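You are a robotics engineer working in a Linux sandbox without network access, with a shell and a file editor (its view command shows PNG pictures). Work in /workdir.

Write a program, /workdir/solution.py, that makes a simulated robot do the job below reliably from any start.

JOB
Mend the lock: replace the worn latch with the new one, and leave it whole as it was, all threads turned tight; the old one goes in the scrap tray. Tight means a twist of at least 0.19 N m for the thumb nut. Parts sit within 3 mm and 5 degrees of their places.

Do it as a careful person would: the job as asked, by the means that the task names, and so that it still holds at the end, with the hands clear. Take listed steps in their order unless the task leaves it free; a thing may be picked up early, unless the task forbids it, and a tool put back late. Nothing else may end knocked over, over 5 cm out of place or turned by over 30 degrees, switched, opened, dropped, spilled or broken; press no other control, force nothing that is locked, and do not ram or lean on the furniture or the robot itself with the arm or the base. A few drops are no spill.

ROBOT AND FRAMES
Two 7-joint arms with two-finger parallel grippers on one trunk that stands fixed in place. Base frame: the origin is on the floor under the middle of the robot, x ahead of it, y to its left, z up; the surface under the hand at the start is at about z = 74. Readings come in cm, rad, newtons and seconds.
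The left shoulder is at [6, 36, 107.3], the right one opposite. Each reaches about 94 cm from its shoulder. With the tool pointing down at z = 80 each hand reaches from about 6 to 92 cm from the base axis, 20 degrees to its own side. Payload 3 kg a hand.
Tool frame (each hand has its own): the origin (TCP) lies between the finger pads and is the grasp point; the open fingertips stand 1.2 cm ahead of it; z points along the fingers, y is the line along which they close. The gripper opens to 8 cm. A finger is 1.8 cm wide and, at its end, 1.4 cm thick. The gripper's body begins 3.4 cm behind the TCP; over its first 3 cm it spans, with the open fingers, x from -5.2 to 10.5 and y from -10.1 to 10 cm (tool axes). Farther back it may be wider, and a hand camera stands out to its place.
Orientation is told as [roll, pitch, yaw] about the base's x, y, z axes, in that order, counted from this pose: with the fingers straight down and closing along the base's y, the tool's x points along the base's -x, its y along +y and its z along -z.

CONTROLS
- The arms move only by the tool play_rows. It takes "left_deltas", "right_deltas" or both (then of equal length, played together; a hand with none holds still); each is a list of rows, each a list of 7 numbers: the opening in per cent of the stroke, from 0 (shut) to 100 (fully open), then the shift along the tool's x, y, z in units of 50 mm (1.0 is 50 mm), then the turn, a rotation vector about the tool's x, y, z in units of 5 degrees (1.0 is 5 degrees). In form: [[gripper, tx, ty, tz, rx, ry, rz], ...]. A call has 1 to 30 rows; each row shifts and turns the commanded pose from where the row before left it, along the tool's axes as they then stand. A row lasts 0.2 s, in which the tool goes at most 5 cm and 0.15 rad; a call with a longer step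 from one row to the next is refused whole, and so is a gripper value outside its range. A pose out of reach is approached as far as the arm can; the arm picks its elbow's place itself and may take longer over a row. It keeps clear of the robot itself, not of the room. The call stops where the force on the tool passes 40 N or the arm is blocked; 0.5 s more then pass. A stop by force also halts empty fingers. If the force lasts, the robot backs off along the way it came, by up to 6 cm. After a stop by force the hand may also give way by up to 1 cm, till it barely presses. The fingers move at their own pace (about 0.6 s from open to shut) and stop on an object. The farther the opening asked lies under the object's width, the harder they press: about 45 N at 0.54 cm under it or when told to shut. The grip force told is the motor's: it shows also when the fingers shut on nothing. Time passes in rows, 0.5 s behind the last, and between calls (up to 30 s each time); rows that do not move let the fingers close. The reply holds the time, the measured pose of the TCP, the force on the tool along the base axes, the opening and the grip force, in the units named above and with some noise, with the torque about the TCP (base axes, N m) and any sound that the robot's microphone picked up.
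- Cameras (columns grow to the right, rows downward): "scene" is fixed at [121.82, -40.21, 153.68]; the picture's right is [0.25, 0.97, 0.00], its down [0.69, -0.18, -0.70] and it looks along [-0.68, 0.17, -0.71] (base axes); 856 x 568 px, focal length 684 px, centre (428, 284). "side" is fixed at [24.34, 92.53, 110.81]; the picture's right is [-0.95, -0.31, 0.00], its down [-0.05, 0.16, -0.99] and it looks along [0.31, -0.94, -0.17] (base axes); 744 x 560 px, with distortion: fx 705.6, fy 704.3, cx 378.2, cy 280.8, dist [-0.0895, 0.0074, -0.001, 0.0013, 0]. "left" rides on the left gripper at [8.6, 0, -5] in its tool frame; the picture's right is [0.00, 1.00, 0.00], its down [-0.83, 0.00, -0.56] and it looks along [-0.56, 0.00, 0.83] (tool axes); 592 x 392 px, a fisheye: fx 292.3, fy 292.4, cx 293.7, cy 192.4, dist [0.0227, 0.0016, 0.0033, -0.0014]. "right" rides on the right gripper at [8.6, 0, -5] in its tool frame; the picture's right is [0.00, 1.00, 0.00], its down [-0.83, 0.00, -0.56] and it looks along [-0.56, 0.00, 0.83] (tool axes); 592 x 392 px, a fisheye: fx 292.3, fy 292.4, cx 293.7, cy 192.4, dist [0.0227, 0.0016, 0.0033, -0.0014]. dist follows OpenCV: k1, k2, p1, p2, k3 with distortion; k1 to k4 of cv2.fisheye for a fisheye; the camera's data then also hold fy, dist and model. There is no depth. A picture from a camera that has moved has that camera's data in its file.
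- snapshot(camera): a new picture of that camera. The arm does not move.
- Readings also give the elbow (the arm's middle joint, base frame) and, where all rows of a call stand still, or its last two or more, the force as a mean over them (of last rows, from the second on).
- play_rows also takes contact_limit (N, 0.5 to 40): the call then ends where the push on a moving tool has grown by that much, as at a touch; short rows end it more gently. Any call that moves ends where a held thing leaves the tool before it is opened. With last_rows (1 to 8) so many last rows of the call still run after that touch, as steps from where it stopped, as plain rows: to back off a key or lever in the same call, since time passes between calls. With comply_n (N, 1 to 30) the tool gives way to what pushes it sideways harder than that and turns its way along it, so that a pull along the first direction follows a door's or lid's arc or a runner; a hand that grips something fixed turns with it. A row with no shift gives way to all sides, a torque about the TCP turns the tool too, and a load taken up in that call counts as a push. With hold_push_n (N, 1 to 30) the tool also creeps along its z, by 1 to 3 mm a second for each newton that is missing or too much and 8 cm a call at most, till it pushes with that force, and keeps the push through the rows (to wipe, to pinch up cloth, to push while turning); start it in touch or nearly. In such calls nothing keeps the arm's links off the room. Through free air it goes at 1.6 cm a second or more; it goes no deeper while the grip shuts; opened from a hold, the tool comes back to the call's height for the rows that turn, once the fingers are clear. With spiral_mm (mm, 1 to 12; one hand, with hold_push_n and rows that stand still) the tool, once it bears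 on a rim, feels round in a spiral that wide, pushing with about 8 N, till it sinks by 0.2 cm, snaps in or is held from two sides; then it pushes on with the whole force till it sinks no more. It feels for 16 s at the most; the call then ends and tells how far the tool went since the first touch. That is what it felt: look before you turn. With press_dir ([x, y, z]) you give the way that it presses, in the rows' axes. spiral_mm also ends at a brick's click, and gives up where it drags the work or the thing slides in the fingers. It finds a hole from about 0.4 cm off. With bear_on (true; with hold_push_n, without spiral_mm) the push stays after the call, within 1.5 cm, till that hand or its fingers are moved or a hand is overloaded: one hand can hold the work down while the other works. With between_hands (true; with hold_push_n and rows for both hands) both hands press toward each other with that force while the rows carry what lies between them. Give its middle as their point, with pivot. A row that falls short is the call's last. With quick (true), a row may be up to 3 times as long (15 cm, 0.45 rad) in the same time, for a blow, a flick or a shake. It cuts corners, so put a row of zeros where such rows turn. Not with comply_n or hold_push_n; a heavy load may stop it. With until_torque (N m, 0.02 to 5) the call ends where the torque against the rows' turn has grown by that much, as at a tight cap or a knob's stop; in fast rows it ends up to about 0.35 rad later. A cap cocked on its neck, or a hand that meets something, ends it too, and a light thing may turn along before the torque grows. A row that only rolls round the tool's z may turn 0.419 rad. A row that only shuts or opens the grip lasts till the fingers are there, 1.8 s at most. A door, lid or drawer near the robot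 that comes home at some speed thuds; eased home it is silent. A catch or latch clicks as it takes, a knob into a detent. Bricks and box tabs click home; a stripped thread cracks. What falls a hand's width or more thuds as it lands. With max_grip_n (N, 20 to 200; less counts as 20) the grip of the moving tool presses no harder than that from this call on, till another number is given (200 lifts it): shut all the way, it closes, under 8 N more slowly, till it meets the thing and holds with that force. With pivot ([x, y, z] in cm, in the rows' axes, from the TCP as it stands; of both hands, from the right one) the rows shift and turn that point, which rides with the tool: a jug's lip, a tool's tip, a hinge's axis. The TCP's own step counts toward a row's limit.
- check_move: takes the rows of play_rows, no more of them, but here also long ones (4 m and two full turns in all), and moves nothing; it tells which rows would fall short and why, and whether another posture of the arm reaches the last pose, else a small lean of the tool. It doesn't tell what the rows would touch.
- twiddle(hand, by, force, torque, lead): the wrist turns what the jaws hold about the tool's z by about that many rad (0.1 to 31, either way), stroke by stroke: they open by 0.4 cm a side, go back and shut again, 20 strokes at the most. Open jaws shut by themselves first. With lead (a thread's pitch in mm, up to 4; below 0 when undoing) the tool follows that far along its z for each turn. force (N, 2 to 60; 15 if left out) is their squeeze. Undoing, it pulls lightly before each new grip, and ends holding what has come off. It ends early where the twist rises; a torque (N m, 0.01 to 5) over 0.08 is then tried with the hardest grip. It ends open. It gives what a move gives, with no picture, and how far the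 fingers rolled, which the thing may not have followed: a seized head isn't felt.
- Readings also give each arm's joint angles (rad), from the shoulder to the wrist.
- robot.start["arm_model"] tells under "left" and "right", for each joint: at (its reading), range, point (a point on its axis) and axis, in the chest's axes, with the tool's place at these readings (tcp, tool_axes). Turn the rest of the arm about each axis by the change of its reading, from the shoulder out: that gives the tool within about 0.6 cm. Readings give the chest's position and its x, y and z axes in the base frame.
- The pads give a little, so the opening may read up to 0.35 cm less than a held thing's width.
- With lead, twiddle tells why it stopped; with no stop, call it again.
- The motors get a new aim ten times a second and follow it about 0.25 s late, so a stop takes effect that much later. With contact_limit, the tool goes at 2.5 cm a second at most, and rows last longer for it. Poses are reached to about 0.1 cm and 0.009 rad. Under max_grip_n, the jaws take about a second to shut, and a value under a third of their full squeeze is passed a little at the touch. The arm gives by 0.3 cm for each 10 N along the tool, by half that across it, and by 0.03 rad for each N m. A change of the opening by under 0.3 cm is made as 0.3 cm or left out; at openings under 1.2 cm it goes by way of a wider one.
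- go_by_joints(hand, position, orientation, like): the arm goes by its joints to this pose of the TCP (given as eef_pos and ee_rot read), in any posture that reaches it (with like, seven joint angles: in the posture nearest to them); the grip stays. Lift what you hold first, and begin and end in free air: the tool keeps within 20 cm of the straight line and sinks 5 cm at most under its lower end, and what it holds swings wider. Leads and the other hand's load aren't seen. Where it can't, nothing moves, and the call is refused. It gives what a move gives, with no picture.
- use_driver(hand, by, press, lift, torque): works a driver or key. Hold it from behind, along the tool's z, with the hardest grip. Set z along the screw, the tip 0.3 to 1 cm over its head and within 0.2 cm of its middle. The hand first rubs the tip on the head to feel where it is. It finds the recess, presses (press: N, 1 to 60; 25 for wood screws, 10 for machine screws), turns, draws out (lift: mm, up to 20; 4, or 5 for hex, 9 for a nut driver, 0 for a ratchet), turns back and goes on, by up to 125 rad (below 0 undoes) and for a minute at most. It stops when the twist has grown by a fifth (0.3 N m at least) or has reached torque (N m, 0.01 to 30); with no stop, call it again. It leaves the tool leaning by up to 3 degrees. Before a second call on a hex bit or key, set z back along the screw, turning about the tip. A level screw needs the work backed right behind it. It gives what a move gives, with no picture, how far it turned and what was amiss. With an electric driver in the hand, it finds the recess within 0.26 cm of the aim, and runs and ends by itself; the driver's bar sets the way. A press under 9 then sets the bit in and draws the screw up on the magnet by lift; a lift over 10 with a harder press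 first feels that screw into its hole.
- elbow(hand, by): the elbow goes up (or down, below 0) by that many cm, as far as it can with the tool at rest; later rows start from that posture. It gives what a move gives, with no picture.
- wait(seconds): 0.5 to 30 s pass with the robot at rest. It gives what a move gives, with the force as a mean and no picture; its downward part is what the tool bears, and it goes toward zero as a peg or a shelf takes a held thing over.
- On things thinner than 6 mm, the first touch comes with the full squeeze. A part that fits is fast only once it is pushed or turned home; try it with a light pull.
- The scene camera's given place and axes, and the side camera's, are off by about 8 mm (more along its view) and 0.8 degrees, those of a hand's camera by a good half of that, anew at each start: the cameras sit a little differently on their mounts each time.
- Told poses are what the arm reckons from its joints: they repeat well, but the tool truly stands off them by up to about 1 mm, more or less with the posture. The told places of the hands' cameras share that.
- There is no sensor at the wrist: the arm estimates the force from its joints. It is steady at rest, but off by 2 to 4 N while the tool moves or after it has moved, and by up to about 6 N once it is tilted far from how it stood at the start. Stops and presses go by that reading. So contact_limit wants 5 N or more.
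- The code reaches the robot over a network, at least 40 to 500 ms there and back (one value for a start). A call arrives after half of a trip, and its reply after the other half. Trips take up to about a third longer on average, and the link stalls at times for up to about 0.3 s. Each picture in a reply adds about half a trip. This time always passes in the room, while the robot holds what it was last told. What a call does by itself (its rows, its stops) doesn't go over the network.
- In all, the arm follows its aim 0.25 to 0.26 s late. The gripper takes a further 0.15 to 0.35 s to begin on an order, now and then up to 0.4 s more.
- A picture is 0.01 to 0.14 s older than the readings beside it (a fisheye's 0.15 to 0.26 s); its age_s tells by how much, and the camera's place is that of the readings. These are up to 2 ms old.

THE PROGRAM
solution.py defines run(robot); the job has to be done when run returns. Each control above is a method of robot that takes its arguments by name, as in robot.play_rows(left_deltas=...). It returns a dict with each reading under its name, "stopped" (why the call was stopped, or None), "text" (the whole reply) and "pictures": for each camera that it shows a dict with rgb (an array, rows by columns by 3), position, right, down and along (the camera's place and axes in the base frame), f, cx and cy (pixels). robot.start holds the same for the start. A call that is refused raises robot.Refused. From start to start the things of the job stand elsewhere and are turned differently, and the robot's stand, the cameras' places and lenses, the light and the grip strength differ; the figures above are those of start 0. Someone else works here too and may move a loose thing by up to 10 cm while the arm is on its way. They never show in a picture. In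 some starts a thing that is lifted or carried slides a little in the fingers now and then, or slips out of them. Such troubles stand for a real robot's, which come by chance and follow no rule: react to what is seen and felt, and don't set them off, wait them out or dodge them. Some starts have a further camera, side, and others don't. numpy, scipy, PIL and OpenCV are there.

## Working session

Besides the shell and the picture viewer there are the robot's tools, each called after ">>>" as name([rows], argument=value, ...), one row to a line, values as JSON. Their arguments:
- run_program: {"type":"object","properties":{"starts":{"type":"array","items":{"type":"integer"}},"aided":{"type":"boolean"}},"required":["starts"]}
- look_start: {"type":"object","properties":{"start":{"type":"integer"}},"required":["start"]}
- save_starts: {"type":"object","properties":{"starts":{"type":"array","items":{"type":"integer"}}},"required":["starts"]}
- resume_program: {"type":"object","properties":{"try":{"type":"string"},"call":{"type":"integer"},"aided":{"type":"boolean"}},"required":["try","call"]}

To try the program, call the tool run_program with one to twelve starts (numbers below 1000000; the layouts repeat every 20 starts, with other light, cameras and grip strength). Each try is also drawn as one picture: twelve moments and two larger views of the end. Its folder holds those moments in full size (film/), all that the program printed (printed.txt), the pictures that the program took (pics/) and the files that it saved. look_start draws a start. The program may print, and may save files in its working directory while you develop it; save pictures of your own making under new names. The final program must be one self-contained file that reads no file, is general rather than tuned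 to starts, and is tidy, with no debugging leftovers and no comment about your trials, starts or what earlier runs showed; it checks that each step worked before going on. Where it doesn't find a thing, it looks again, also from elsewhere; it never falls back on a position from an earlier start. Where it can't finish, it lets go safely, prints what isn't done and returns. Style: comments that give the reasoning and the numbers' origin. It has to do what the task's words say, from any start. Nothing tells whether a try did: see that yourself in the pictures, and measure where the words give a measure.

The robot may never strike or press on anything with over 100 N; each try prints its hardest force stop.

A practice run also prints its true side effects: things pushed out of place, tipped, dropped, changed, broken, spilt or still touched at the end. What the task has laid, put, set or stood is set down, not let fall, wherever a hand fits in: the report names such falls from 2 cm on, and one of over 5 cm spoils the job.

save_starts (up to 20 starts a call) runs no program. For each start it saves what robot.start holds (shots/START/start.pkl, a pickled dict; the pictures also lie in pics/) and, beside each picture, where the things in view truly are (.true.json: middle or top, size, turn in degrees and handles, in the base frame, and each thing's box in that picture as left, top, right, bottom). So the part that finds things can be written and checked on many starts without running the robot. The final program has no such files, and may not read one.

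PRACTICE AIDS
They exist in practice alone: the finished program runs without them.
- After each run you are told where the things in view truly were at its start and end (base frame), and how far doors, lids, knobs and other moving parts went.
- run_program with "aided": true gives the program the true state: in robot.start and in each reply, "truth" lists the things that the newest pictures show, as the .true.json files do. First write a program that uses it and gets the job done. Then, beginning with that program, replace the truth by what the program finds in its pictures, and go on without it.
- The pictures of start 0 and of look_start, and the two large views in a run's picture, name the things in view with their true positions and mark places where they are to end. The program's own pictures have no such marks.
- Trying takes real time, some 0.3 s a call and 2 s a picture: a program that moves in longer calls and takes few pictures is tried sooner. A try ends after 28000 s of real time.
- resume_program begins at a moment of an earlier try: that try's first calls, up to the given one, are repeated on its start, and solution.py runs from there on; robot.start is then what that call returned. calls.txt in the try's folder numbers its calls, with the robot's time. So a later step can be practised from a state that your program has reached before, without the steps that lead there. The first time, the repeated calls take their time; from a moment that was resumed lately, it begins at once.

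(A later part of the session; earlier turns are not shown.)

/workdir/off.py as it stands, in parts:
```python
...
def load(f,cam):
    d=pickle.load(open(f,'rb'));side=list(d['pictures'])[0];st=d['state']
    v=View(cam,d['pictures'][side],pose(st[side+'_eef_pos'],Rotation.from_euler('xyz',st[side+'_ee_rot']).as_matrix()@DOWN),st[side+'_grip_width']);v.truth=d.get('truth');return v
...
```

```bash
cd /workdir && cat src/p2_vision.py
```

```text
# ---------------------------------------------------------------------------
# Seeing with the hand cameras
# ---------------------------------------------------------------------------

# A hand camera's nominal pose in its tool's frame, from the robot's description.
NOMINAL_MOUNT = pose((8.6, 0, -5), np.array([[0, -0.8266, -0.5628], [1, 0, 0], [0, -0.5628, 0.8266]]))


class Camera:
    """What is learnt about one hand's camera: its true mount and its colour of the table."""

    def __init__(self):
        self.mount = NOMINAL_MOUNT
        self.table_colour = None


class View:
    """One picture, with the tool's pose and the jaws' opening when it was taken."""

    def __init__(self, camera, picture, tool, width):
        self.camera, self.picture, self.tool = camera, picture, tool
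        rgb = np.asarray(picture["rgb"], np.float32)
        # The square root evens out the contrast of edges between dark and bright parts.
        self.image = cv2.GaussianBlur(np.sqrt(rgb / 255), (0, 0), 0.7)
        self.colours = self._classify(cv2.GaussianBlur(rgb, (0, 0), 0.8))
        # What the hand itself hides: pads, fingers and body, each a little too large.
        self.hand = [Prism(box(3.6, 10.5), -12, -3.2, "")]
        for side in (-1, 1):
            pad = sorted(side * (width / 2 + np.array([-0.15, 1.8])))
            finger = sorted(side * (width / 2 + np.array([0, 3.5])))
            self.hand += [Prism(rect(-1.2, 1.2, *pad), -1.1, 1.4, ""),
                          Prism(rect(-1.6, 1.6, *finger), -5, -0.6, "")]

    def _classify(self, rgb):
        """Soft colour classes. Log ratios to the table's colour cancel cast and shade."""
        logs = np.log(rgb + 6)
        if self.camera.table_colour is None:
            # A camera's first picture is an overview, whose upper half is mostly table.
            h, w = logs.shape[:2]
            self.camera.table_colour = np.median(logs[:h // 2, w // 6:-w // 6], (0, 1))
        r, g, b = np.moveaxis(logs - self.camera.table_colour, 2, 0)
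        warmth = r - b   # about 0.35 for paper and black lacquer, over 1 for wood and brass
        red = ramp(r + b - 2 * g, 0.25, 0.5) * ramp(warmth, 0.45, 0.8)
        glare = ramp(rgb[..., 1], 238, 250)   # brass that mirrors a lamp turns white
        yellow = np.maximum(ramp(warmth, 0.45, 0.8), glare) * (1 - red)
        table = ramp(warmth, 0.3, 0.1) * ramp(g, -1.1, -0.8) * (1 - glare)
        return {"table": table, "yellow": yellow, "red": red,
                "not yellow": 1 - yellow, "not red": 1 - red,
                "pale": np.clip(1 - table - yellow - red, 0, 1)}

    @property
    def eye(self):
        return self.tool @ self.camera.mount

    def project(self, points):
        """Pixels of points given in the camera's frame (OpenCV's fisheye model)."""
        p = self.picture
        radius = np.hypot(points[:, 0], points[:, 1]) + 1e-12
        angle = np.arctan2(radius, points[:, 2])
        scale = angle * np.polyval([*p["dist"][::-1], 1], angle ** 2) / radius
        return points[:, :2] * scale[:, None] * (p["f"], p["fy"]) + (p["cx"], p["cy"])

    def shows(self, points):
        """Which points of the camera's frame lie in the picture and clear of the hand."""
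        size = np.array(self.image.shape[1::-1])
        off = self.project(points) - size / 2
        # The lens's circle cuts off the picture's corners.
        seen = (abs(off) < size / 2 - 5).all(1) & (norm(off, axis=1) < 0.53 * size[0])
        mount = self.camera.mount
        for part in self.hand:
            seen[seen] = ~part.hides(mount[:3, 3], put(mount, points[seen]))
        return seen

    def plan(self, colour, xs, ys, z, unseen):
        """A colour class as a map from above, for things at the height z."""
        x, y = np.meshgrid(xs, ys, indexing="ij")
        points = put(inv(self.eye), np.c_[x.ravel(), y.ravel(), np.full(x.size, z)])
        values = map_coordinates(self.colours[colour], self.project(points).T[::-1], order=1)
        return np.where(self.shows(points), values, unseen).astype(np.float32).reshape(x.shape)

    def edge_offsets(self, pixels, normals, reach):
        """How far along each normal the likeliest edge lies, in pixels, and its strength."""
        steps = np.arange(-reach - 2, reach + 2.01, 0.5)
        line = pixels[:, None] + normals[:, None] * steps[:, None]
        aside = normals[:, None, ::-1] * (-1.5, 1.5)   # three parallel lines tame the grain
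        profile = sum(np.stack([map_coordinates(self.image[..., c], (q[..., 1], q[..., 0]),
                                                order=1, mode="nearest") for c in range(3)], -1)
                      for q in (line - aside, line, line + aside)) / 3
        slope = 2 * norm(gaussian_filter1d(profile, 1.2, axis=1, order=1), axis=2)
        mid, near = slope[:, 1:-1], steps[1:-1]
        peak = (mid >= slope[:, :-2]) & (mid > slope[:, 2:]) & (abs(near) <= reach)
        merit = np.sqrt(mid) * peak * np.exp(-0.5 * (near / (0.7 * reach)) ** 2)
        k = merit.argmax(1) + 1
        a, b, c = (slope[np.arange(len(k)), k + j] for j in (-1, 0, 1))
        offsets = steps[k] + 0.5 * np.clip(0.5 * (a - c) / (a - 2 * b + c - 1e-9), -1, 1)
        return offsets, b * peak.any(1)


def spot(view, shape, level, centre, radius, most=4):
    """Rough poses at which the shape's pattern fits on a level surface, the best first."""
    cell = max(0.25, radius / 130)
    n = int(radius / cell)
    rim = int(max(norm(p, axis=1).max() for _, _, p in shape.pattern) / cell) + 1
    ticks = cell * np.arange(-n - rim, n + rim + 1)
    # What is out of sight counts 0.6: a half hidden thing is still tried, a blank is not.
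    maps = [view.plan(colour, centre[0] + ticks, centre[1] + ticks, level + z, 0.6)
            for colour, z, _ in shape.pattern]
    best, best_yaw = np.zeros((2, 2 * n + 1, 2 * n + 1), np.float32)
    for yaw in np.radians(np.arange(0, 1 if shape is NUT else 360, 6)):
        turn = screw(rz=yaw)[:2, :2]
        score = 1
        for plan, (_, _, points) in zip(maps, shape.pattern):
            cells = np.rint(points @ turn.T / cell).astype(int) + rim
            score = score * sum(plan[i:i + 2 * n + 1, j:j + 2 * n + 1] for i, j in cells) / len(cells)
        best_yaw[score > best] = yaw
        best = np.maximum(best, score)
    found = []
    while len(found) < most and best.max() > 0.4:
        i, j = np.unravel_index(best.argmax(), best.shape)
        found.append((screw(centre[0] + ticks[i + rim], centre[1] + ticks[j + rim], level,
                            rz=best_yaw[i, j]), best[i, j]))
        cv2.circle(best, (int(j), int(i)), int(0.6 * rim), 0, -1)
    return found


# How far a guess may be off in x, y, z and about these axes, in the thing's own frame.
ON_A_LEVEL = (1, 1, 0.04, 0.003, 0.003, 0.2)
ANYHOW = (0.5, 0.5, 0.5, 0.1, 0.1, 0.1)


def fit(views, shape, guess, spread=ON_A_LEVEL, reaches=(12, 8, 5, 3, 2, 2), calibrate=False):
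    """The pose at which the shape's edges lie on those of the pictures, and its support:
    the share of the visible edge samples that have a clear edge within a pixel.

    With `calibrate` the camera's mount is solved for as well, and each view may be off
    by a fraction of a millimetre, as told poses are.
    """
    sigma = np.array(spread, float)
    if calibrate:
        sigma = np.r_[sigma, [0.6] * 3, [0.012] * 3, [0.03] * 3 * len(views)]
    x = np.zeros(len(sigma))

    def to_cameras(x):
        eyes = [view.eye for view in views]
        if calibrate:
            eyes = [pose(shift) @ eye @ screw(*x[6:12])
                    for eye, shift in zip(eyes, x[12:].reshape(-1, 3))]
        return [inv(eye) @ guess @ screw(*x[:6]) for eye in eyes]

    def residuals(x):
        return np.concatenate([((view.project(put(T, points)) - edge) * normals).sum(1)
                               for view, T, (points, edge, normals) in zip(views, to_cameras(x), matches)])

    for reach in reaches:
        matches, strengths = [], []
        for view, T in zip(views, to_cameras(x)):
            points, runs = shape.edges_seen_from(inv(T)[:3, 3])
            seen = view.shows(put(T, points))
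            points, runs = points[seen], runs[seen]
            pixels = view.project(put(T, points))
            run = view.project(put(T, points + 0.01 * runs)) - pixels
            normals = run[:, ::-1] * (1, -1) / (norm(run, axis=1)[:, None] + 1e-12)
            offsets, strength = view.edge_offsets(pixels, normals, reach)
            matches.append((points, pixels + normals * offsets[:, None], normals))
            strengths.append(strength)
        trust = ramp(np.concatenate(strengths), 0.008, 0.038)   # the grain alone gives 0.008
        if len(trust) < 12:
            return guess, 0.0
        r0 = residuals(x)
        J = np.stack([residuals(x + step) - r0 for step in 1e-4 * np.eye(len(x))], 1) / 1e-4
        dx = np.zeros(len(x))
        for round_ in range(8):   # reweighted least squares, ever harder on stray matches
            r = r0 + J @ dx
            w = trust / 4 / (1 + (r / max(0.5, reach / 4)) ** 2) ** (1 if round_ < 3 else 2)
            dx -= np.linalg.solve(J.T @ (J * w[:, None]) + np.diag(sigma ** -2),
                                  J.T @ (w * r) + (x + dx) / sigma ** 2)
        x = x + dx
    support = np.mean((abs(residuals(x)) < 1) & (trust > 0.2))
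    fit.last = (views, matches, to_cameras(x), (abs(residuals(x)) < 1) & (trust > 0.2), x)  #DBG
    if calibrate:
        views[0].camera.mount = views[0].camera.mount @ screw(*x[6:12])
    return guess @ screw(*x[:6]), support
```

```bash
cd /workdir && cat src/p3_hand.py && cat src/dbg.py && cat src/collect.py && cat off.py
```

```text
# ---------------------------------------------------------------------------
# Moving a hand
# ---------------------------------------------------------------------------

class Trouble(Exception):
    """An attempt went wrong; the step may be tried again."""


class Stuck(Exception):
    """The job cannot go on."""


STROKE = 8.0             # the jaws' full opening
FINGERTIP = 1.26         # from the TCP to the finger ends
TOUCH = 6                # N: clear of the 2 to 4 N by which the force reading wanders
WRIST = (-3.55, 1.9)     # the last joint's range, less a margin
ARM_SPAN = 70.3          # shoulder to wrist: 71.9 cm by the arm model, less a margin
WRIST_OFFSET = (8.8, 20.7)   # the wrist lies this far inward of the tool's axis and behind the TCP


class Hand:
    """One arm and its gripper. `latest` is the newest reply, shared by both hands."""

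    def __init__(self, robot, side, latest):
        self.robot, self.side, self.latest = robot, side, latest
        self.camera = Camera()
        self.sign = 1 if side == "right" else -1
        self.shoulder = np.add(latest["chest position"], latest["arm_model"][side]["point"][0])
        self.opening = STROKE
        self.holds = None

    @property
    def pose(self):
        turn = Rotation.from_euler("xyz", self.latest[self.side + "_ee_rot"])
        return pose(self.latest[self.side + "_eef_pos"], turn.as_matrix() @ DOWN)

    @property
    def width(self):
        return self.latest[self.side + "_grip_width"]

    # -- what the arm can reach --

    def bearing(self, position):
        return np.arctan2(position[1] - self.shoulder[1], position[0] - self.shoulder[0])

    def wrist(self, T):
        """The last joint's angle at a pose: the tool's yaw counted from the arm's plane."""
        middle = np.mean(WRIST)
        return middle + wrap(self.sign * (self.bearing(T[:3, 3]) - attitude(T)[0]) - middle)

    def at_wrist(self, position, angle):
        """The upright tool pose at which the last joint has this angle."""
        return tool_pose(position, self.bearing(position) - self.sign * angle)

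    def span(self, T):
        """How far the wrist is from the shoulder at a pose."""
        axis, b = T[:3, 2], self.bearing(T[:3, 3])
        outward = np.array([np.cos(b), np.sin(b), 0])
        outward -= axis * (outward @ axis)
        wrist = T[:3, 3] - WRIST_OFFSET[0] * outward / norm(outward) - WRIST_OFFSET[1] * axis
        return norm(wrist - self.shoulder)

    def strain(self, T):
        """0 for an easy pose, 1 near a limit, infinite beyond one."""
        angle, span = self.wrist(T), self.span(T)
        if span > ARM_SPAN or not WRIST[0] < angle < WRIST[1]:
            return np.inf
        return max(ramp(min(angle - WRIST[0], WRIST[1] - angle), 0.6, 0), ramp(span, ARM_SPAN - 3, ARM_SPAN))

    def leaned(self, T, most):
        """The pose tipped outward about the TCP, as little as brings it within reach."""
        b = self.bearing(T[:3, 3])
        for angle in np.arange(0, most + 1e-6, 0.03):
            tipped = pose(T[:3, 3], (screw(rx=angle * np.sin(b), ry=-angle * np.cos(b)) @ T)[:3, :3])
            if self.span(tipped) <= ARM_SPAN:
                break
        return tipped

    def drawn_in(self, T):
        """The pose, shifted toward the shoulder until it is within reach."""
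        b = self.bearing(T[:3, 3])
        while self.span(T) > ARM_SPAN - 1:
            T = screw(-np.cos(b), -np.sin(b)) @ T
        return T

    # -- motion --

    def path(self, start, end, step):
        """Poses from start to end. Yaw is unwound, so that the wrist stays in its range."""
        a, b = (np.r_[T[:3, 3], self.bearing(T[:3, 3]) - self.sign * self.wrist(T), attitude(T)[1]]
                for T in (start, end))
        count = int(max(norm((b - a)[:3]) / step, norm((b - a)[3:]) / 0.14)) + 1
        return [tool_pose(c[:3], c[3], c[4:]) for c in np.linspace(a, b, count + 1)]

    def row(self, shift=(0, 0, 0), turn=(0, 0, 0)):
        """A row in play_rows' units, from a shift in cm and a turn in rad."""
        return [100 * self.opening / STROKE, *(float(x) / 5 for x in shift),
                *(float(x) / 5 for x in np.degrees(turn))]

    def rows_through(self, targets, step):
        rows = []
        for start, end in zip([self.pose, *targets], targets):
            path = self.path(start, end, step)
            steps = [inv(A) @ B for A, B in zip(path, path[1:])]
            rows += [self.row(D[:3, 3], Rotation.from_matrix(D[:3, :3]).as_rotvec()) for D in steps]
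        return rows

    def rows_rolling(self, angle, per_row, shift=(0, 0, 0)):
        """Rows that roll about the tool's z while it shifts along its present axes."""
        count = int(np.ceil(abs(angle) / per_row))
        return [self.row(put(screw(rz=-angle * k / count), shift) / count, (0, 0, angle / count))
                for k in range(count)]

    def play(self, rows, **options):
        """Plays rows; tells why they were stopped, or None."""
        for first in range(0, len(rows), 30):
            self.latest.update(self.robot.play_rows(**{self.side + "_deltas": rows[first:first + 30]}, **options))
            dbg_play(self, rows[first:first + 30], options)  #DBG
            if self.holds and self.width < 0.3:
                thing, self.holds = self.holds, None
                thing.pose = self.pose @ thing.grip
                thing.fell = True
                raise Trouble(f"the {thing.name} slipped out of the fingers")
            if self.latest["stopped"]:
                return self.latest["stopped"]
        return None

    def move(self, *targets, step=4.5, pause=0):
        """Goes through free air."""
        stopped = self.play(self.rows_through(targets, step) + [self.row()] * pause)
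        if stopped or gap(self.pose, targets[-1])[0] > 1:
            raise Trouble(f"the {self.side} hand did not get where it was sent ({stopped})")

    def settle(self, target, step=2.0):
        """A move ends about 1 mm off; repeating what is missing brings that to 0.3 mm."""
        for _ in range(4):
            self.move(target, step=step)
            shift, turn = gap(self.pose, target)
            if shift < 0.03 and turn < 0.005:
                break

    def feel(self, target, limit=TOUCH):
        """Creeps to the target until a touch; tells how far short of it the tool stays.

        At 1 cm/s the stop's delay of 0.25 s adds less than 10 N. A stop counts only
        when a second try gets no farther, since the force reading is noisy.
        """
        short = np.inf
        for _ in range(5):
            stopped = self.play(self.rows_through([target], 0.2), contact_limit=limit)
            before, short = short, gap(self.pose, target)[0]
            if not stopped or short < 0.1 or before - short < 0.1:
                break
        return short

    def jaws(self, opening):
        self.opening = opening
        self.play([self.row()])

    def look(self, *targets, step=4.5):
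        """A picture, after a pause: a fisheye's is up to 0.26 s older than the readings."""
        self.move(*(targets or [self.pose]), step=step, pause=2)
        reply = self.robot.snapshot(camera=self.side)
        dbg_look(self, reply)  #DBG
        return View(self.camera, reply["pictures"][self.side], self.pose, self.width)
import pickle as _pk, time as _tm, traceback as _tb
_LOG=[];_LOOKS=[];_T={'t':0}
def dbg(*a):
    with open('log.txt','a') as f: f.write('%6.1f '%_T['t']+' '.join(str(np.round(x,3).tolist()) if isinstance(x,(np.ndarray,np.floating,float)) else str(x) for x in a)+'\n')
def dp(T):
    if T is None: return 'None'
    tilt=np.degrees(np.arccos(min(1,T[2,2])));return '(%.2f %.2f %.2f y%.1f t%.1f)'%(*T[:3,3],np.degrees(np.arctan2(T[1,0],T[0,0])),tilt)
def dbg_play(h,rows,options):
    L=h.latest;_T['t']=L['time_s'];s=h.side;_T['n']=_T.get('n',0)+1
    snd=[l for l in L['text'].split('\n') if not l.startswith(('left','right','chest','time','stopped'))]
    dbg('  #%d'%_T['n'],s[0],len(rows),options or '',L[s+'_eef_pos'],L[s+'_ee_rot'],'F',L.get(s+'_force'),'tz',L[s+'_ft_torque'][2],'w',L[s+'_grip_width'],L[s+'_gripper_force'],'j',L[s+'_joint angles'][2],L[s+'_joint angles'][6],('STOP '+L['stopped'][:110]) if L['stopped'] else '',' '.join(snd)[:150])
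def dbg_look(h,reply):
    _T['n']=_T.get('n',0)+1
    p=reply['pictures'][h.side];k=len(_LOOKS);_LOOKS.append(1)
    _pk.dump(dict(side=h.side,tool=h.pose,width=h.width,mount=h.camera.mount,table=h.camera.table_colour,truth=reply.get('truth'),pic={**p,'rgb':cv2.imencode('.png',p['rgb'])[1]}),open('look%03d.pk'%k,'wb'))
    dbg('  #%d'%_T['n'],'LOOK',k,*['%s%s y%s t%s'%(t['name'][:5],t['centre'],t['yaw']+90,t.get('tilt')) for t in reply.get('truth') or [] if 'centre' in t and t['name']!='leaflet'])
import numpy as np, pickle
from scipy.spatial.transform import Rotation
DOWN=np.diag([-1.,1,-1])
def pose(p=(0,0,0),R=np.eye(3)):
    T=np.eye(4);T[:3,:3]=R;T[:3,3]=p;return T
def wrap(a): return (a+np.pi)%(2*np.pi)-np.pi
def tool(p,yaw,lean=(0,0)):
    return pose(p,(Rotation.from_rotvec([*lean,0])*Rotation.from_rotvec([0,0,yaw])).as_matrix()@DOWN)
def attitude(T):
    x,y,z,w=Rotation.from_matrix(T[:3,:3]@DOWN).as_quat()
    yaw=2*np.arctan2(z,w)
    return wrap(yaw),(Rotation.from_matrix(T[:3,:3]@DOWN)*Rotation.from_rotvec([0,0,-yaw])).as_rotvec()[:2]
class Hand:
    def __init__(s,robot,side,shared):
        s.robot=robot;s.side=side;s.sh=shared;s.sign=1 if side=='right' else -1;s.shoulder=np.array([6,-36*s.sign,107.3]);s.opening=100;s.n=0
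    def read(s,k): return s.sh['now'][s.side+'_'+k]
    @property
    def T(s): return pose(s.read('eef_pos'),Rotation.from_euler('xyz',s.read('ee_rot')).as_matrix()@DOWN)
    def az(s,T): d=T[:3,3]-s.shoulder;return np.arctan2(d[1],d[0])
    def wrist(s,T): return -.785+wrap(s.sign*(s.az(T)-attitude(T)[0])+.785)
    def coords(s,T): return np.r_[T[:3,3],s.az(T)-s.sign*s.wrist(T),attitude(T)[1]]
    def rows(s,A,B,step=4.5):
        a,b=s.coords(A),s.coords(B);d=b-a
        roll=np.linalg.norm(d[:3])<1e-6
        n=max(1,int(np.ceil(max(np.linalg.norm(d[:3])/step,np.linalg.norm(d[3:])/(.4 if roll else .14)))))
        P=[tool(c[:3],c[3],c[4:]) for c in np.linspace(a,b,n+1)];out=[]
        for U,V in zip(P,P[1:]):
            D=np.linalg.inv(U)@V;out.append([s.opening,*(D[:3,3]/5).tolist(),*(np.degrees(Rotation.from_matrix(D[:3,:3]).as_rotvec())/5).tolist()])
        return out
    def play(s,rows,**k):
        for i in range(0,len(rows),30):
            s.sh['now']=s.robot.play_rows(**{s.side+'_deltas':rows[i:i+30]},**k)
            if s.sh['now']['stopped']:print('STOP',s.sh['now']['stopped']);break
    def go(s,*W,still=0):
        W=[s.T,*W];rows=[r for A,B in zip(W,W[1:]) for r in s.rows(A,B)]
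        s.play(rows+[[s.opening,0,0,0,0,0,0]]*still)
        print(s.side,s.sh['now']['time_s'],np.round(s.T[:3,3]-W[-1][:3,3],2),'j7 est %.2f'%s.wrist(s.T),s.read('joint angles'),s.read('elbow'))
    def look(s,name,*W):
        s.go(*W,still=2)
        r=s.robot.snapshot(camera=s.side);r['state']={k:v for k,v in s.sh['now'].items() if k!='pictures'}
        pickle.dump(r,open(s.side[0]+'_'+name+'.pkl','wb'))
        for t in r.get('truth',[]): s.sh['truth'][t['name']]=t
    def within(s,p,r=75):
        d=np.array(p[:2])-s.shoulder[:2];n=np.linalg.norm(d)
        return np.r_[s.shoulder[:2]+d*min(1,r/n),p[2]]
    def yaw(s,p,j7): return s.az(pose(p))-s.sign*j7
def run(robot):
    sh={'now':robot.start,'truth':{t['name']:t for t in robot.start['truth']}}
    R,L=Hand(robot,'right',sh),Hand(robot,'left',sh);T=sh['truth']
    print(robot.check_move(right_deltas=[[100,-12,0,0,0,0,0]]))
    R.go(tool((40,-50,106),0))
    L.look('o1',tool((40,18,106),0));L.look('o2',tool((64,18,106),0))
    c=np.array(T['lock cover']['centre'])
    for i,j in enumerate((1.5,0,-1.5,-3)):
        p=L.within([c[0]-2,c[1],92]);L.look(f'c{i}',tool(p,L.yaw(p,j)))
    L.go(tool((50,10,95),L.yaw((50,10,95),-1)))
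    t=T.get('lock scrap') or T['scrap tray'];t=t.get('centre') or t['top'];p=L.within([t[0]-6,t[1],92]);L.look('tray',tool(p,L.yaw(p,0)))
    L.go(tool((40,50,106),0))
    R.look('o1',tool((40,-18,106),0));R.look('o2',tool((64,-18,106),0))
    for i,j in enumerate((1.5,0,-1.5,-3)):
        p=[c[0]-1,c[1],88.5];R.look(f'c{i}',tool(p,R.yaw(p,j)))
    n=T['new latch'];p=R.within([*n['centre'][:2],86]);R.look('n0',tool(p,R.yaw(p,-1)))
    p=R.within([*n['centre'][:2],81]);y=np.radians(n['yaw']+180);W=tool(p,y)
    if not -3.4<R.wrist(W)<1.85:W=tool(p,y+np.pi)
    R.look('n1',W)
    R.go(tool([p[0],p[1],88],R.yaw(p,0)))
    R.look('rest',tool([*T['cover rest']['centre'][:2],88],0))
    pickle.dump(T,open('truth.pkl','wb'))
import pickle,time,sys
exec(open('/workdir/src/p1_geometry.py').read()+open('/workdir/src/p2_vision.py').read())
np.set_printoptions(precision=3,suppress=True,linewidth=200)
def load(f,cam):
    d=pickle.load(open(f,'rb'));side=list(d['pictures'])[0];st=d['state']
    v=View(cam,d['pictures'][side],pose(st[side+'_eef_pos'],Rotation.from_euler('xyz',st[side+'_ee_rot']).as_matrix()@DOWN),st[side+'_grip_width']);v.truth=d.get('truth');return v
def xyy(T): return np.r_[T[:3,3],np.degrees(np.arctan2(T[1,0],T[0,0]))].round(2)
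def drawn(sc=1.,crop=None):
    views,matches,Ts,ok,_=fit.last;k=0;out=[]
    for v,m,T in zip(views,matches,Ts):
        im=cv2.resize((np.sqrt(v.picture['rgb'][:,:,::-1]/255)*255).astype(np.uint8),None,fx=sc,fy=sc,interpolation=cv2.INTER_CUBIC)
        uv=v.project(put(T,m[0]))
        for q in uv:
            cv2.circle(im,tuple((((q+.5)*sc-.5)*16).astype(int).tolist()),14,(0,255,0) if ok[k] else (0,0,255),-1,cv2.LINE_AA,4);k+=1
        if crop:im=cv2.getRectSubPix(im,crop,tuple((uv.mean(0)*sc).tolist()))
        out.append(im)
    return out
def sheet(ims,cols,out='v/a.png'):
    ims=list(ims)
    while len(ims)%cols:ims.append(ims[0]*0)
    cv2.imwrite(out,np.vstack([np.hstack(ims[i:i+cols]) for i in range(0,len(ims),cols)]))
```

View /workdir/start0/pics/000_scene.png

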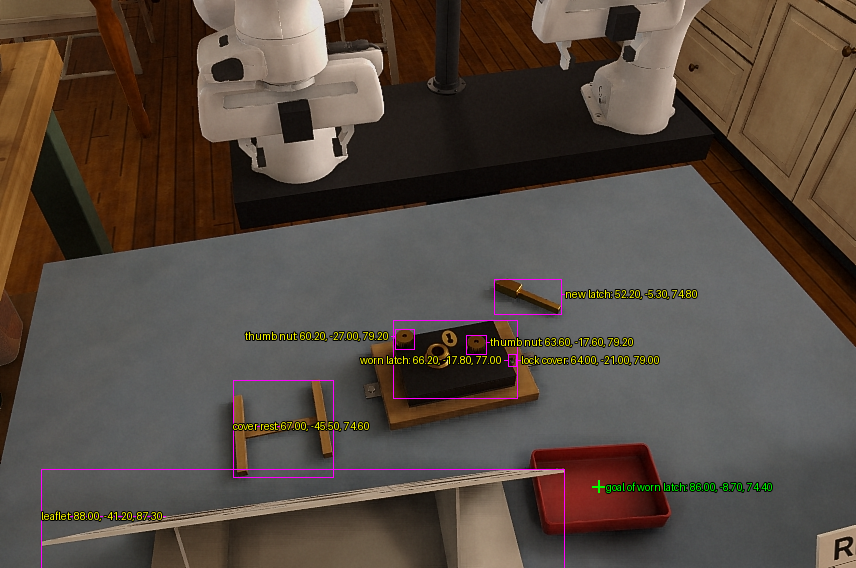

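```bash
cd /workdir && cat t2.py && cat t3.py && ls runs && ls runs/013_start0 && ls runs/011* runs/012* && python3 -c "
import pickle
T=pickle.load(open('runs/013_start0/truth.pkl','rb'))
for k,v in T.items(): print(v)
"; cat tab.py; python3 tab.py
```

```text
from off import *
ims=[]
for s in (0,1,3,4,6,7,10,11,13,14,18,19):
    D=f'runs/013_start{s}/';TR=pickle.load(open(D+'truth.pkl','rb'));c=np.array(TR['lock cover']['centre'][:2])
    for h in 'lr':
        cam=Camera();O=[load(D+f'{h}_o{i}.pkl',cam) for i in(1,2)];t=time.time()
        C=[(q,sc,v) for v in O for q,sc in spot(v,WHOLE_LOCK,TABLE,(60,0),45)]
        q,sc,v=max(C,key=lambda a:a[1]);t1=time.time()-t
        V=[load(D+f'{h}_c{i}.pkl',cam) for i in range(4)]
        T,g0=fit([v],WHOLE_LOCK,q,reaches=(8,5,3,2))
        T,g=fit([v]+V,WHOLE_LOCK,T,reaches=(30,20,12,8,5,3,2,2),calibrate=True)
        m=inv(NOMINAL_MOUNT)@cam.mount
        print(s,h,[round(float(a[1]),2) for a in C],(xyy(q)-[*c,74,0]).round(1),'%.2f'%g0,xyy(T)-[*c,74,0],'%.2f'%g,fit.last[4][6:12],abs(fit.last[4][12:]).max().round(2),'%.1f %.1f'%(t1,time.time()-t))
        pickle.dump(cam,open(D+h+'_cam.pk','wb'))
        if s in(6,14) :ims+=drawn(.65)
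sheet(ims,5)
from off import *
ims=[]
def err(T,t,sym=360):
    c=t.get('centre') or t['top'];e=xyy(T)-[c[0],c[1],74,t['yaw']+90];e[3]=(e[3]+sym/2)%sym-sym/2;return e[[0,1,3]].round(2).tolist()
for s in (0,1,3,4,6,7,10,11,13,14,18,19):
    D=f'runs/013_start{s}/';TR=pickle.load(open(D+'truth.pkl','rb'))
    cams={h:pickle.load(open(D+h+'_cam.pk','rb')) for h in 'lr'}
    for shape,key,names,sym in((LATCH,'new latch',('l_o1','r_o1','r_n0','r_n1'),360),(TRAY,'lock scrap',('l_o2','l_tray'),180),(REST,'cover rest',('r_o2','r_rest'),180)):
      o=[]
      for n in names:
        v=load(D+n+'.pkl',cams[n[0]]);t={q['name']:q for q in v.truth}.get(key,TR[key]);far='_o' in n
        C=[]
        for q,sc in spot(v,shape,TABLE,(60,0) if far else (t.get('centre') or t['top']),45 if far else 14):
            for fl in ((0,np.pi) if shape is LATCH else (0,)):
                T,g=fit([v],shape,q@screw(rz=fl),reaches=(8,5,3,2,2) if far else (16,12,8,5,3,2,2));C.append((g*sc,g,sc,T,fit.last))
        C.sort(key=lambda a:-a[0])
        if not C:o.append(f'{n}: none');continue
        o.append(f"{n}: {err(C[0][3],t,sym)} {C[0][1]:.2f}*{C[0][2]:.2f}"+(f"|{C[1][1]:.2f}*{C[1][2]:.2f}" if len(C)>1 else ''))
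        if s in(0,6,10) and not far:fit.last=C[0][4];ims+=drawn(.8)
      print(s,*o)
sheet(ims,4)
002_start0
003_start0
004_start0
005_start0
006_start0
007_start0
008_start0
009_start0
010_start0
011_start0
012_start0
013_start0
013_start1
013_start10
013_start11
013_start13
013_start14
013_start18
013_start19
013_start3
013_start4
013_start6
013_start7
calls.txt
film
film.png
l_c0.pkl
l_c1.pkl
l_c2.pkl
l_c3.pkl
l_cam.pk
l_o1.pkl
l_o2.pkl
l_tray.pkl
pics
printed.txt
r_c0.pkl
r_c1.pkl
r_c2.pkl
r_c3.pkl
r_cam.pk
r_n0.pkl
r_n1.pkl
r_o1.pkl
r_o2.pkl
r_rest.pkl
solution.py
truth.pkl
runs/011_start0:
c0.pkl
c1.pkl
c2.pkl
c3.pkl
c4.pkl
calls.txt
d0.pkl
d1.pkl
d2.pkl
d3.pkl
d4.pkl
d5.pkl
film
film.png
pics
printed.txt
solution.py

runs/012_start0:
c0.pkl
c1.pkl
c2.pkl
c3.pkl
c4.pkl
c5.pkl
calls.txt
d1.pkl
d2.pkl
d3.pkl
d5.pkl
f0.pkl
f1.pkl
f2.pkl
film
film.png
n0.pkl
n1.pkl
n2.pkl
pics
printed.txt
solution.py
{'name': 'new latch', 'centre': [52.2, -5.3, 74.8], 'size': [11.0, 2.0, 1.7], 'yaw': 44.0, 'tilt': 0, 'foot_top_z': [74.0, 75.7]}
{'name': 'lock cover', 'centre': [64.0, -21.0, 79.0], 'size': [15.0, 10.4, 2.0], 'yaw': -90.0, 'tilt': 0, 'foot_top_z': [78.0, 80.0]}
{'name': 'thumb nut', 'centre': [60.2, -27.0, 79.2], 'size': [2.6, 2.6, 1.8], 'yaw': -90.0, 'tilt': 0, 'foot_top_z': [78.3, 80.1]}
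{'name': 'worn latch', 'centre': [66.2, -17.8, 77.0], 'size': [11.0, 2.0, 1.7], 'yaw': -90.0, 'tilt': 0, 'foot_top_z': [76.2, 77.9]}
{'name': 'lock scrap', 'top': [86.0, -8.7, 74.4], 'size': [14.4, 9.4], 'yaw': -100.0}
{'name': 'cover rest', 'centre': [67.0, -45.5, 74.6], 'size': [12.0, 12.0, 1.2], 'yaw': -90.0, 'tilt': 0, 'foot_top_z': [74.0, 75.2]}
{'name': 'leaflet', 'centre': [88.0, -41.2, 87.3], 'size': [42.0, 19.3, 26.5], 'yaw': -95.0, 'tilt': 0, 'foot_top_z': [74.0, 100.5]}
{'name': 'scrap tray', 'centre': [86.0, -8.7, 75.5], 'size': [15.0, 10.0, 3.0], 'yaw': -100.0, 'tilt': 0, 'foot_top_z': [74.0, 77.0]}
import json,glob,pickle
for s in range(20):
    T={}
    for f in glob.glob(f'shots/{s}/pics/*.true.json'):
        for t in json.load(open(f))['things']:
            T[(t['name'],tuple(t.get('centre',t.get('top'))))]=t
    d=pickle.load(open(f'shots/{s}/start.pkl','rb'))
    print(s,list(d['pictures']),d['left_eef_pos'],d['right_eef_pos'],d['chest position'],d['chest axes'][0], d['pictures']['scene']['position'])
    for k in sorted(T):
        t=T[k];print('    ',k[0],k[1],t['size'],t['yaw'],t.get('tilt',''))
0 ['scene', 'right', 'left', 'side'] [40.67, 5.72, 108.26] [52.23, -37.31, 107.02] [-0.0, 0.01, 107.29] [1.0, 0.0, 0.0] [121.82 -40.21 153.68]
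     cover rest (67.0, -45.5, 74.6) [12.0, 12.0, 1.2] -90.0 0
     leaflet (88.0, -41.2, 87.3) [42.0, 19.3, 26.5] -95.0 0
     lock cover (64.0, -21.0, 79.0) [15.0, 10.4, 2.0] -90.0 0
     lock scrap (86.0, -8.7, 74.4) [14.4, 9.4] -100.0 
     new latch (52.2, -5.3, 74.8) [11.0, 2.0, 1.7] 44.0 0
     thumb nut (60.2, -27.0, 79.2) [2.6, 2.6, 1.8] -90.0 0
     thumb nut (63.6, -17.6, 79.2) [2.6, 2.6, 1.8] -90.0 0
     worn latch (66.2, -17.8, 77.0) [11.0, 2.0, 1.7] -90.0 0
1 ['scene', 'right', 'left', 'side'] [60.87, 13.52, 103.9] [54.01, -26.63, 108.74] [0.0, -0.0, 107.3] [1.0, 0.0, 0.0] [ 10.19 -63.39 140.33]
     cover rest (62.0, -35.5, 74.6) [12.0, 12.0, 1.2] -90.0 0
     leaflet (90.9, -25.2, 87.3) [42.0, 19.3, 26.5] -106.0 0
     lock cover (59.0, -11.0, 79.0) [15.0, 10.4, 2.0] -90.0 0
     lock scrap (70.8, 11.3, 74.4) [14.4, 9.4] -102.0 
     new latch (45.8, 7.0, 74.8) [11.0, 2.0, 1.7] 163.0 0
     scrap tray (70.8, 11.3, 75.5) [15.0, 10.0, 3.0] -102.0 0
     thumb nut (55.2, -17.0, 79.2) [2.6, 2.6, 1.8] -90.0 0
     thumb nut (58.6, -7.6, 79.2) [2.6, 2.6, 1.8] -90.0 0
     worn latch (61.2, -7.8, 77.0) [11.0, 2.0, 1.7] -90.0 0
2 ['scene', 'right', 'left', 'side'] [61.55, 25.8, 102.09] [55.4, -25.5, 104.86] [0.01, 0.01, 107.31] [1.0, -0.0004, 0.0] [ 25.   -69.69 138.84]
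     cover rest (62.0, -35.5, 74.6) [12.0, 12.0, 1.2] -90.0 0
     leaflet (89.6, -19.8, 87.3) [42.0, 19.3, 26.5] -107.0 0
     lock cover (59.0, -11.0, 79.0) [15.0, 10.4, 2.0] -90.0 0
     lock scrap (72.6, 15.9, 74.4) [14.4, 9.4] -78.0 
     new latch (45.7, 7.1, 74.8) [11.0, 2.0, 1.7] -6.0 0
     scrap tray (72.6, 15.9, 75.5) [15.0, 10.0, 3.0] -78.0 0
     thumb nut (55.2, -17.0, 79.2) [2.6, 2.6, 1.8] -90.0 0
     thumb nut (58.6, -7.6, 79.2) [2.6, 2.6, 1.8] -90.0 0
     worn latch (61.2, -7.8, 77.0) [11.0, 2.0, 1.7] -90.0 0
3 ['scene', 'right', 'left', 'side'] [64.81, 24.34, 99.86] [53.52, -17.85, 110.34] [0.01, 0.0, 107.29] [1.0, -0.0004, 0.0] [ 43.95 -84.81 136.42]
     cover rest (67.0, -30.5, 74.6) [12.0, 12.0, 1.2] -90.0 0
     lock cover (64.0, -6.0, 79.0) [15.0, 10.4, 2.0] -90.0 0
     lock scrap (86.4, 13.3, 74.4) [14.4, 9.4] -88.0 
     new latch (56.9, 18.5, 74.8) [11.0, 2.0, 1.7] 91.0 0
     scrap tray (86.4, 13.3, 75.5) [15.0, 10.0, 3.0] -88.0 0
     thumb nut (60.2, -12.0, 79.2) [2.6, 2.6, 1.8] -90.0 0
     thumb nut (63.6, -2.6, 79.2) [2.6, 2.6, 1.8] -90.0 0
     worn latch (66.2, -2.8, 77.0) [11.0, 2.0, 1.7] -90.0 0
4 ['scene', 'right', 'left', 'side'] [56.74, 24.4, 101.47] [47.96, -25.4, 108.62] [0.01, 0.0, 107.3] [1.0, -0.0004, 0.0] [  26.89 -114.31  158.87]
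     cover rest (62.0, -35.5, 74.6) [12.0, 12.0, 1.2] -90.0 0
     lock cover (59.0, -11.0, 79.0) [15.0, 10.4, 2.0] -90.0 0
     lock scrap (70.0, 12.3, 74.4) [14.4, 9.4] -65.0 
     new latch (42.8, 9.9, 74.8) [11.0, 2.0, 1.7] 157.0 0
     scrap tray (70.0, 12.3, 75.5) [15.0, 10.0, 3.0] -65.0 0
     thumb nut (55.2, -17.0, 79.2) [2.6, 2.6, 1.8] -90.0 0
     thumb nut (58.6, -7.6, 79.2) [2.6, 2.6, 1.8] -90.0 0
     worn latch (61.2, -7.8, 77.0) [11.0, 2.0, 1.7] -90.0 0
5 ['scene', 'right', 'left', 'side'] [61.02, 12.23, 101.08] [58.34, -36.63, 107.92] [-0.01, 0.0, 107.3] [1.0, -0.0004, 0.0] [  -6.19 -101.82  160.31]
     cover rest (67.0, -40.5, 74.6) [12.0, 12.0, 1.2] -90.0 0
     leaflet (89.9, -29.5, 87.3) [42.0, 19.3, 26.5] -87.0 0
     lock cover (64.0, -16.0, 79.0) [15.0, 10.4, 2.0] -90.0 0
     lock scrap (73.0, 3.9, 74.4) [14.4, 9.4] -8.0 
     new latch (45.6, -11.2, 74.8) [11.0, 2.0, 1.7] -109.0 0
     scrap tray (73.0, 3.9, 75.5) [15.0, 10.0, 3.0] -8.0 0
     thumb nut (60.2, -22.0, 79.2) [2.6, 2.6, 1.8] -90.0 0
     thumb nut (63.6, -12.6, 79.2) [2.6, 2.6, 1.8] -90.0 0
     worn latch (66.2, -12.8, 77.0) [11.0, 2.0, 1.7] -90.0 0
6 ['scene', 'right', 'left', 'side'] [65.8, 17.14, 107.78] [55.37, -27.27, 100.97] [0.01, 0.01, 107.3] [1.0, -0.0004, 0.0] [ 26.14  61.27 143.26]
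     cover rest (67.0, -35.5, 74.6) [12.0, 12.0, 1.2] -90.0 0
     leaflet (95.9, -19.9, 87.3) [42.0, 19.3, 26.5] -91.0 0
     lock cover (64.0, -11.0, 79.0) [15.0, 10.4, 2.0] -90.0 0
     lock scrap (65.2, 17.0, 74.4) [14.4, 9.4] 0.0 
     new latch (47.8, -4.6, 74.8) [11.0, 2.0, 1.7] -69.0 0
     scrap tray (65.2, 17.0, 75.5) [15.0, 10.0, 3.0] 0.0 0
     thumb nut (60.2, -17.0, 79.2) [2.6, 2.6, 1.8] -90.0 0
     thumb nut (63.6, -7.6, 79.2) [2.6, 2.6, 1.8] -90.0 0
     worn latch (66.2, -7.8, 77.0) [11.0, 2.0, 1.7] -90.0 0
7 ['scene', 'right', 'left', 'side'] [59.54, 20.43, 104.33] [60.53, -33.14, 107.53] [-0.01, -0.02, 107.3] [1.0, -0.0004, 0.0] [100.25  20.34 162.02]
     cover rest (67.0, -40.5, 74.6) [12.0, 12.0, 1.2] -90.0 0
     leaflet (94.3, -23.5, 87.3) [42.0, 19.3, 26.5] -94.0 0
     lock cover (64.0, -16.0, 79.0) [15.0, 10.4, 2.0] -90.0 0
     lock scrap (67.1, 9.5, 74.4) [14.4, 9.4] -107.0 
     new latch (47.1, -1.2, 74.8) [11.0, 2.0, 1.7] -21.0 0
     scrap tray (67.1, 9.5, 75.5) [15.0, 10.0, 3.0] -107.0 0
     thumb nut (60.2, -22.0, 79.2) [2.6, 2.6, 1.8] -90.0 0
     thumb nut (63.6, -12.6, 79.2) [2.6, 2.6, 1.8] -90.0 0
     worn latch (66.2, -12.8, 77.0) [11.0, 2.0, 1.7] -90.0 0
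8 ['scene', 'right', 'left', 'side'] [59.82, 17.38, 109.13] [44.45, -27.04, 110.73] [-0.01, -0.01, 107.3] [1.0, 0.0, 0.0] [  5.59  52.8  140.02]
     cover rest (62.0, -35.5, 74.6) [12.0, 12.0, 1.2] -90.0 0
     lock cover (59.0, -11.0, 79.0) [15.0, 10.4, 2.0] -90.0 0
     lock scrap (61.0, 16.4, 74.4) [14.4, 9.4] -81.0 
     new latch (48.1, 10.9, 74.8) [11.0, 2.0, 1.7] 102.0 0
     scrap tray (61.0, 16.4, 75.5) [15.0, 10.0, 3.0] -81.0 0
     thumb nut (55.2, -17.0, 79.2) [2.6, 2.6, 1.8] -90.0 0
     thumb nut (58.6, -7.6, 79.2) [2.6, 2.6, 1.8] -90.0 0
     worn latch (61.2, -7.8, 77.0) [11.0, 2.0, 1.7] -90.0 0
9 ['scene', 'right', 'left', 'side'] [53.56, 10.76, 100.6] [42.13, -32.03, 101.15] [0.01, 0.01, 107.31] [1.0, -0.0004, 0.0] [ 41.94 -80.35 155.14]
     cover rest (67.0, -40.5, 74.6) [12.0, 12.0, 1.2] -90.0 0
     lock cover (64.0, -16.0, 79.0) [15.0, 10.4, 2.0] -90.0 0
     lock scrap (67.5, 10.8, 74.4) [14.4, 9.4] 98.0 
     new latch (52.4, -0.3, 74.8) [11.0, 2.0, 1.7] 76.0 0
     scrap tray (67.5, 10.8, 75.5) [15.0, 10.0, 3.0] 98.0 0
     thumb nut (60.2, -22.0, 79.2) [2.6, 2.6, 1.8] -90.0 0
     thumb nut (63.6, -12.6, 79.2) [2.6, 2.6, 1.8] -90.0 0
     worn latch (66.2, -12.8, 77.0) [11.0, 2.0, 1.7] -90.0 0
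10 ['scene', 'right', 'left', 'side'] [62.67, 30.53, 103.49] [54.04, -20.26, 108.92] [0.01, 0.02, 107.3] [1.0, -0.0004, 0.0] [ 17.33  62.05 142.55]
     cover rest (62.0, -30.5, 74.6) [12.0, 12.0, 1.2] -90.0 0
     leaflet (87.2, -13.7, 87.3) [42.0, 19.3, 26.5] -97.0 0
     lock cover (59.0, -6.0, 79.0) [15.0, 10.4, 2.0] -90.0 0
     lock scrap (72.7, 19.4, 74.4) [14.4, 9.4] -113.0 
     new latch (52.1, 22.6, 74.8) [11.0, 2.0, 1.7] 23.0 0
     scrap tray (72.7, 19.4, 75.5) [15.0, 10.0, 3.0] -113.0 0
     thumb nut (55.2, -12.0, 79.2) [2.6, 2.6, 1.8] -90.0 0
     thumb nut (58.6, -2.6, 79.2) [2.6, 2.6, 1.8] -90.0 0
     worn latch (61.2, -2.8, 77.0) [11.0, 2.0, 1.7] -90.0 0
11 ['scene', 'right', 'left', 'side'] [59.78, 19.27, 103.31] [50.36, -26.09, 106.19] [0.0, 0.01, 107.28] [1.0, -0.0004, 0.0] [121.6  -15.26 151.27]
     cover rest (67.0, -30.5, 74.6) [12.0, 12.0, 1.2] -90.0 0
     lock cover (64.0, -6.0, 79.0) [15.0, 10.4, 2.0] -90.0 0
     lock scrap (77.8, 15.3, 74.4) [14.4, 9.4] -101.0 
     new latch (54.7, 17.0, 74.8) [11.0, 2.0, 1.7] 31.0 0
     scrap tray (77.8, 15.3, 75.5) [15.0, 10.0, 3.0] -101.0 0
     thumb nut (60.2, -12.0, 79.2) [2.6, 2.6, 1.8] -90.0 0
     thumb nut (63.6, -2.6, 79.2) [2.6, 2.6, 1.8] -90.0 0
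     worn latch (66.2, -2.8, 77.0) [11.0, 2.0, 1.7] -90.0 0
12 ['scene', 'right', 'left', 'side'] [55.61, 16.8, 107.1] [51.21, -29.38, 101.62] [0.0, -0.01, 107.3] [1.0, 0.0, 0.0] [ 50.69 -77.78 154.52]
     cover rest (62.0, -40.5, 74.6) [12.0, 12.0, 1.2] -90.0 0
     leaflet (91.2, -30.8, 87.3) [42.0, 19.3, 26.5] -84.0 0
     lock cover (59.0, -16.0, 79.0) [15.0, 10.4, 2.0] -90.0 0
     lock scrap (74.2, 8.9, 74.4) [14.4, 9.4] -124.0 
     new latch (59.2, 13.3, 74.8) [11.0, 2.0, 1.7] 56.0 0
     scrap tray (74.2, 8.9, 75.5) [15.0, 10.0, 3.0] -124.0 0
     thumb nut (55.2, -22.0, 79.2) [2.6, 2.6, 1.8] -90.0 0
     thumb nut (58.6, -12.6, 79.2) [2.6, 2.6, 1.8] -90.0 0
     worn latch (61.2, -12.8, 77.0) [11.0, 2.0, 1.7] -90.0 0
13 ['scene', 'right', 'left', 'side'] [63.85, 17.14, 99.92] [48.0, -20.76, 106.32] [0.01, -0.0, 107.3] [1.0, -0.0004, 0.0] [114.72  -2.34 153.44]
     cover rest (62.0, -35.5, 74.6) [12.0, 12.0, 1.2] -90.0 0
     lock cover (59.0, -11.0, 79.0) [15.0, 10.4, 2.0] -90.0 0
     lock scrap (58.5, 17.9, 74.4) [14.4, 9.4] 109.0 
     new latch (39.7, -4.3, 74.8) [11.0, 2.0, 1.7] -129.0 0
     scrap tray (58.5, 17.9, 75.5) [15.0, 10.0, 3.0] 109.0 0
     thumb nut (55.2, -17.0, 79.2) [2.6, 2.6, 1.8] -90.0 0
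     thumb nut (58.6, -7.6, 79.2) [2.6, 2.6, 1.8] -90.0 0
     worn latch (61.2, -7.8, 77.0) [11.0, 2.0, 1.7] -90.0 0
14 ['scene', 'right', 'left', 'side'] [62.47, 24.3, 108.05] [62.32, -30.38, 106.17] [0.01, -0.01, 107.3] [1.0, 0.0, 0.0] [112.69 -18.67 165.67]
     cover rest (72.0, -35.5, 74.6) [12.0, 12.0, 1.2] -90.0 0
     leaflet (90.8, -26.0, 87.3) [42.0, 19.3, 26.5] -87.0 0
     lock cover (69.0, -11.0, 79.0) [15.0, 10.4, 2.0] -90.0 0
     lock scrap (75.5, 23.5, 74.4) [14.4, 9.4] 121.0 
     new latch (46.4, 5.9, 74.8) [11.0, 2.0, 1.7] -18.0 0
     scrap tray (75.5, 23.5, 75.5) [15.0, 10.0, 3.0] 121.0 0
     thumb nut (65.2, -17.0, 79.2) [2.6, 2.6, 1.8] -90.0 0
     thumb nut (68.6, -7.6, 79.2) [2.6, 2.6, 1.8] -90.0 0
     worn latch (71.2, -7.8, 77.0) [11.0, 2.0, 1.7] -90.0 0
15 ['scene', 'right', 'left', 'side'] [52.32, 11.36, 108.72] [47.04, -25.37, 108.5] [-0.0, 0.01, 107.31] [1.0, 0.0, 0.0] [ 74.1   54.96 187.92]
     cover rest (62.0, -40.5, 74.6) [12.0, 12.0, 1.2] -90.0 0
     lock cover (59.0, -16.0, 79.0) [15.0, 10.4, 2.0] -90.0 0
     lock scrap (74.8, 2.7, 74.4) [14.4, 9.4] -88.0 
     new latch (57.7, 10.8, 74.8) [11.0, 2.0, 1.7] -91.0 0
     scrap tray (74.8, 2.7, 75.5) [15.0, 10.0, 3.0] -88.0 0
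     thumb nut (55.2, -22.0, 79.2) [2.6, 2.6, 1.8] -90.0 0
     thumb nut (58.6, -12.6, 79.2) [2.6, 2.6, 1.8] -90.0 0
     worn latch (61.2, -12.8, 77.0) [11.0, 2.0, 1.7] -90.0 0
16 ['scene', 'right', 'left', 'side'] [62.42, 25.36, 102.22] [51.83, -31.42, 103.21] [0.02, -0.0, 107.3] [1.0, 0.0, 0.0] [ 27.4  -70.47 137.56]
     cover rest (62.0, -35.5, 74.6) [12.0, 12.0, 1.2] -90.0 0
     leaflet (89.5, -24.1, 87.3) [42.0, 19.3, 26.5] -104.0 0
     lock cover (59.0, -11.0, 79.0) [15.0, 10.4, 2.0] -90.0 0
     lock scrap (75.9, 12.0, 74.4) [14.4, 9.4] -92.0 
     new latch (51.1, 7.1, 74.8) [11.0, 2.0, 1.7] 158.0 0
     scrap tray (75.9, 12.0, 75.5) [15.0, 10.0, 3.0] -92.0 0
     thumb nut (55.2, -17.0, 79.2) [2.6, 2.6, 1.8] -90.0 0
     thumb nut (58.6, -7.6, 79.2) [2.6, 2.6, 1.8] -90.0 0
     worn latch (61.2, -7.8, 77.0) [11.0, 2.0, 1.7] -90.0 0
17 ['scene', 'right', 'left', 'side'] [50.15, 14.5, 101.17] [59.75, -27.98, 104.2] [0.01, 0.0, 107.3] [1.0, -0.0004, 0.0] [ 23.21 -65.81 149.84]
     cover rest (62.0, -35.5, 74.6) [12.0, 12.0, 1.2] -90.0 0
     leaflet (88.5, -22.8, 87.3) [42.0, 19.3, 26.5] -75.0 0
     lock cover (59.0, -11.0, 79.0) [15.0, 10.4, 2.0] -90.0 0
     lock scrap (73.5, 15.7, 74.4) [14.4, 9.4] -68.0 
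     new latch (55.3, 10.0, 74.8) [11.0, 2.0, 1.7] -107.0 0
     scrap tray (73.5, 15.7, 75.5) [15.0, 10.0, 3.0] -68.0 0
     thumb nut (55.2, -17.0, 79.2) [2.6, 2.6, 1.8] -90.0 0
     thumb nut (58.6, -7.6, 79.2) [2.6, 2.6, 1.8] -90.0 0
     worn latch (61.2, -7.8, 77.0) [11.0, 2.0, 1.7] -90.0 0
18 ['scene', 'right', 'left', 'side'] [64.86, 23.82, 108.96] [44.4, -26.57, 102.1] [-0.01, 0.01, 107.31] [1.0, -0.0004, 0.0] [  7.7   63.35 145.18]
     cover rest (62.0, -35.5, 74.6) [12.0, 12.0, 1.2] -90.0 0
     lock cover (59.0, -11.0, 79.0) [15.0, 10.4, 2.0] -90.0 0
     lock scrap (61.4, 25.1, 74.4) [14.4, 9.4] 155.0 
     new latch (36.2, 1.8, 74.8) [11.0, 2.0, 1.7] 162.0 0
     scrap tray (61.4, 25.1, 75.5) [15.0, 10.0, 3.0] 155.0 0
     thumb nut (55.2, -17.0, 79.2) [2.6, 2.6, 1.8] -90.0 0
     thumb nut (58.6, -7.6, 79.2) [2.6, 2.6, 1.8] -90.0 0
     worn latch (61.2, -7.8, 77.0) [11.0, 2.0, 1.7] -90.0 0
19 ['scene', 'right', 'left', 'side'] [61.71, 15.56, 110.11] [52.64, -26.34, 100.79] [-0.01, 0.0, 107.29] [1.0, -0.0004, 0.0] [110.59  10.01 158.26]
     cover rest (62.0, -35.5, 74.6) [12.0, 12.0, 1.2] -90.0 0
     leaflet (84.3, -22.4, 87.3) [42.0, 19.3, 26.5] -79.0 0
     lock cover (59.0, -11.0, 79.0) [15.0, 10.4, 2.0] -90.0 0
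     lock scrap (70.9, 16.2, 74.4) [14.4, 9.4] -57.0 
     new latch (37.8, 6.9, 74.8) [11.0, 2.0, 1.7] 173.0 0
     scrap tray (70.9, 16.2, 75.5) [15.0, 10.0, 3.0] -57.0 0
     thumb nut (55.2, -17.0, 79.2) [2.6, 2.6, 1.8] -90.0 0
     thumb nut (58.6, -7.6, 79.2) [2.6, 2.6, 1.8] -90.0 0
     worn latch (61.2, -7.8, 77.0) [11.0, 2.0, 1.7] -90.0 0
```

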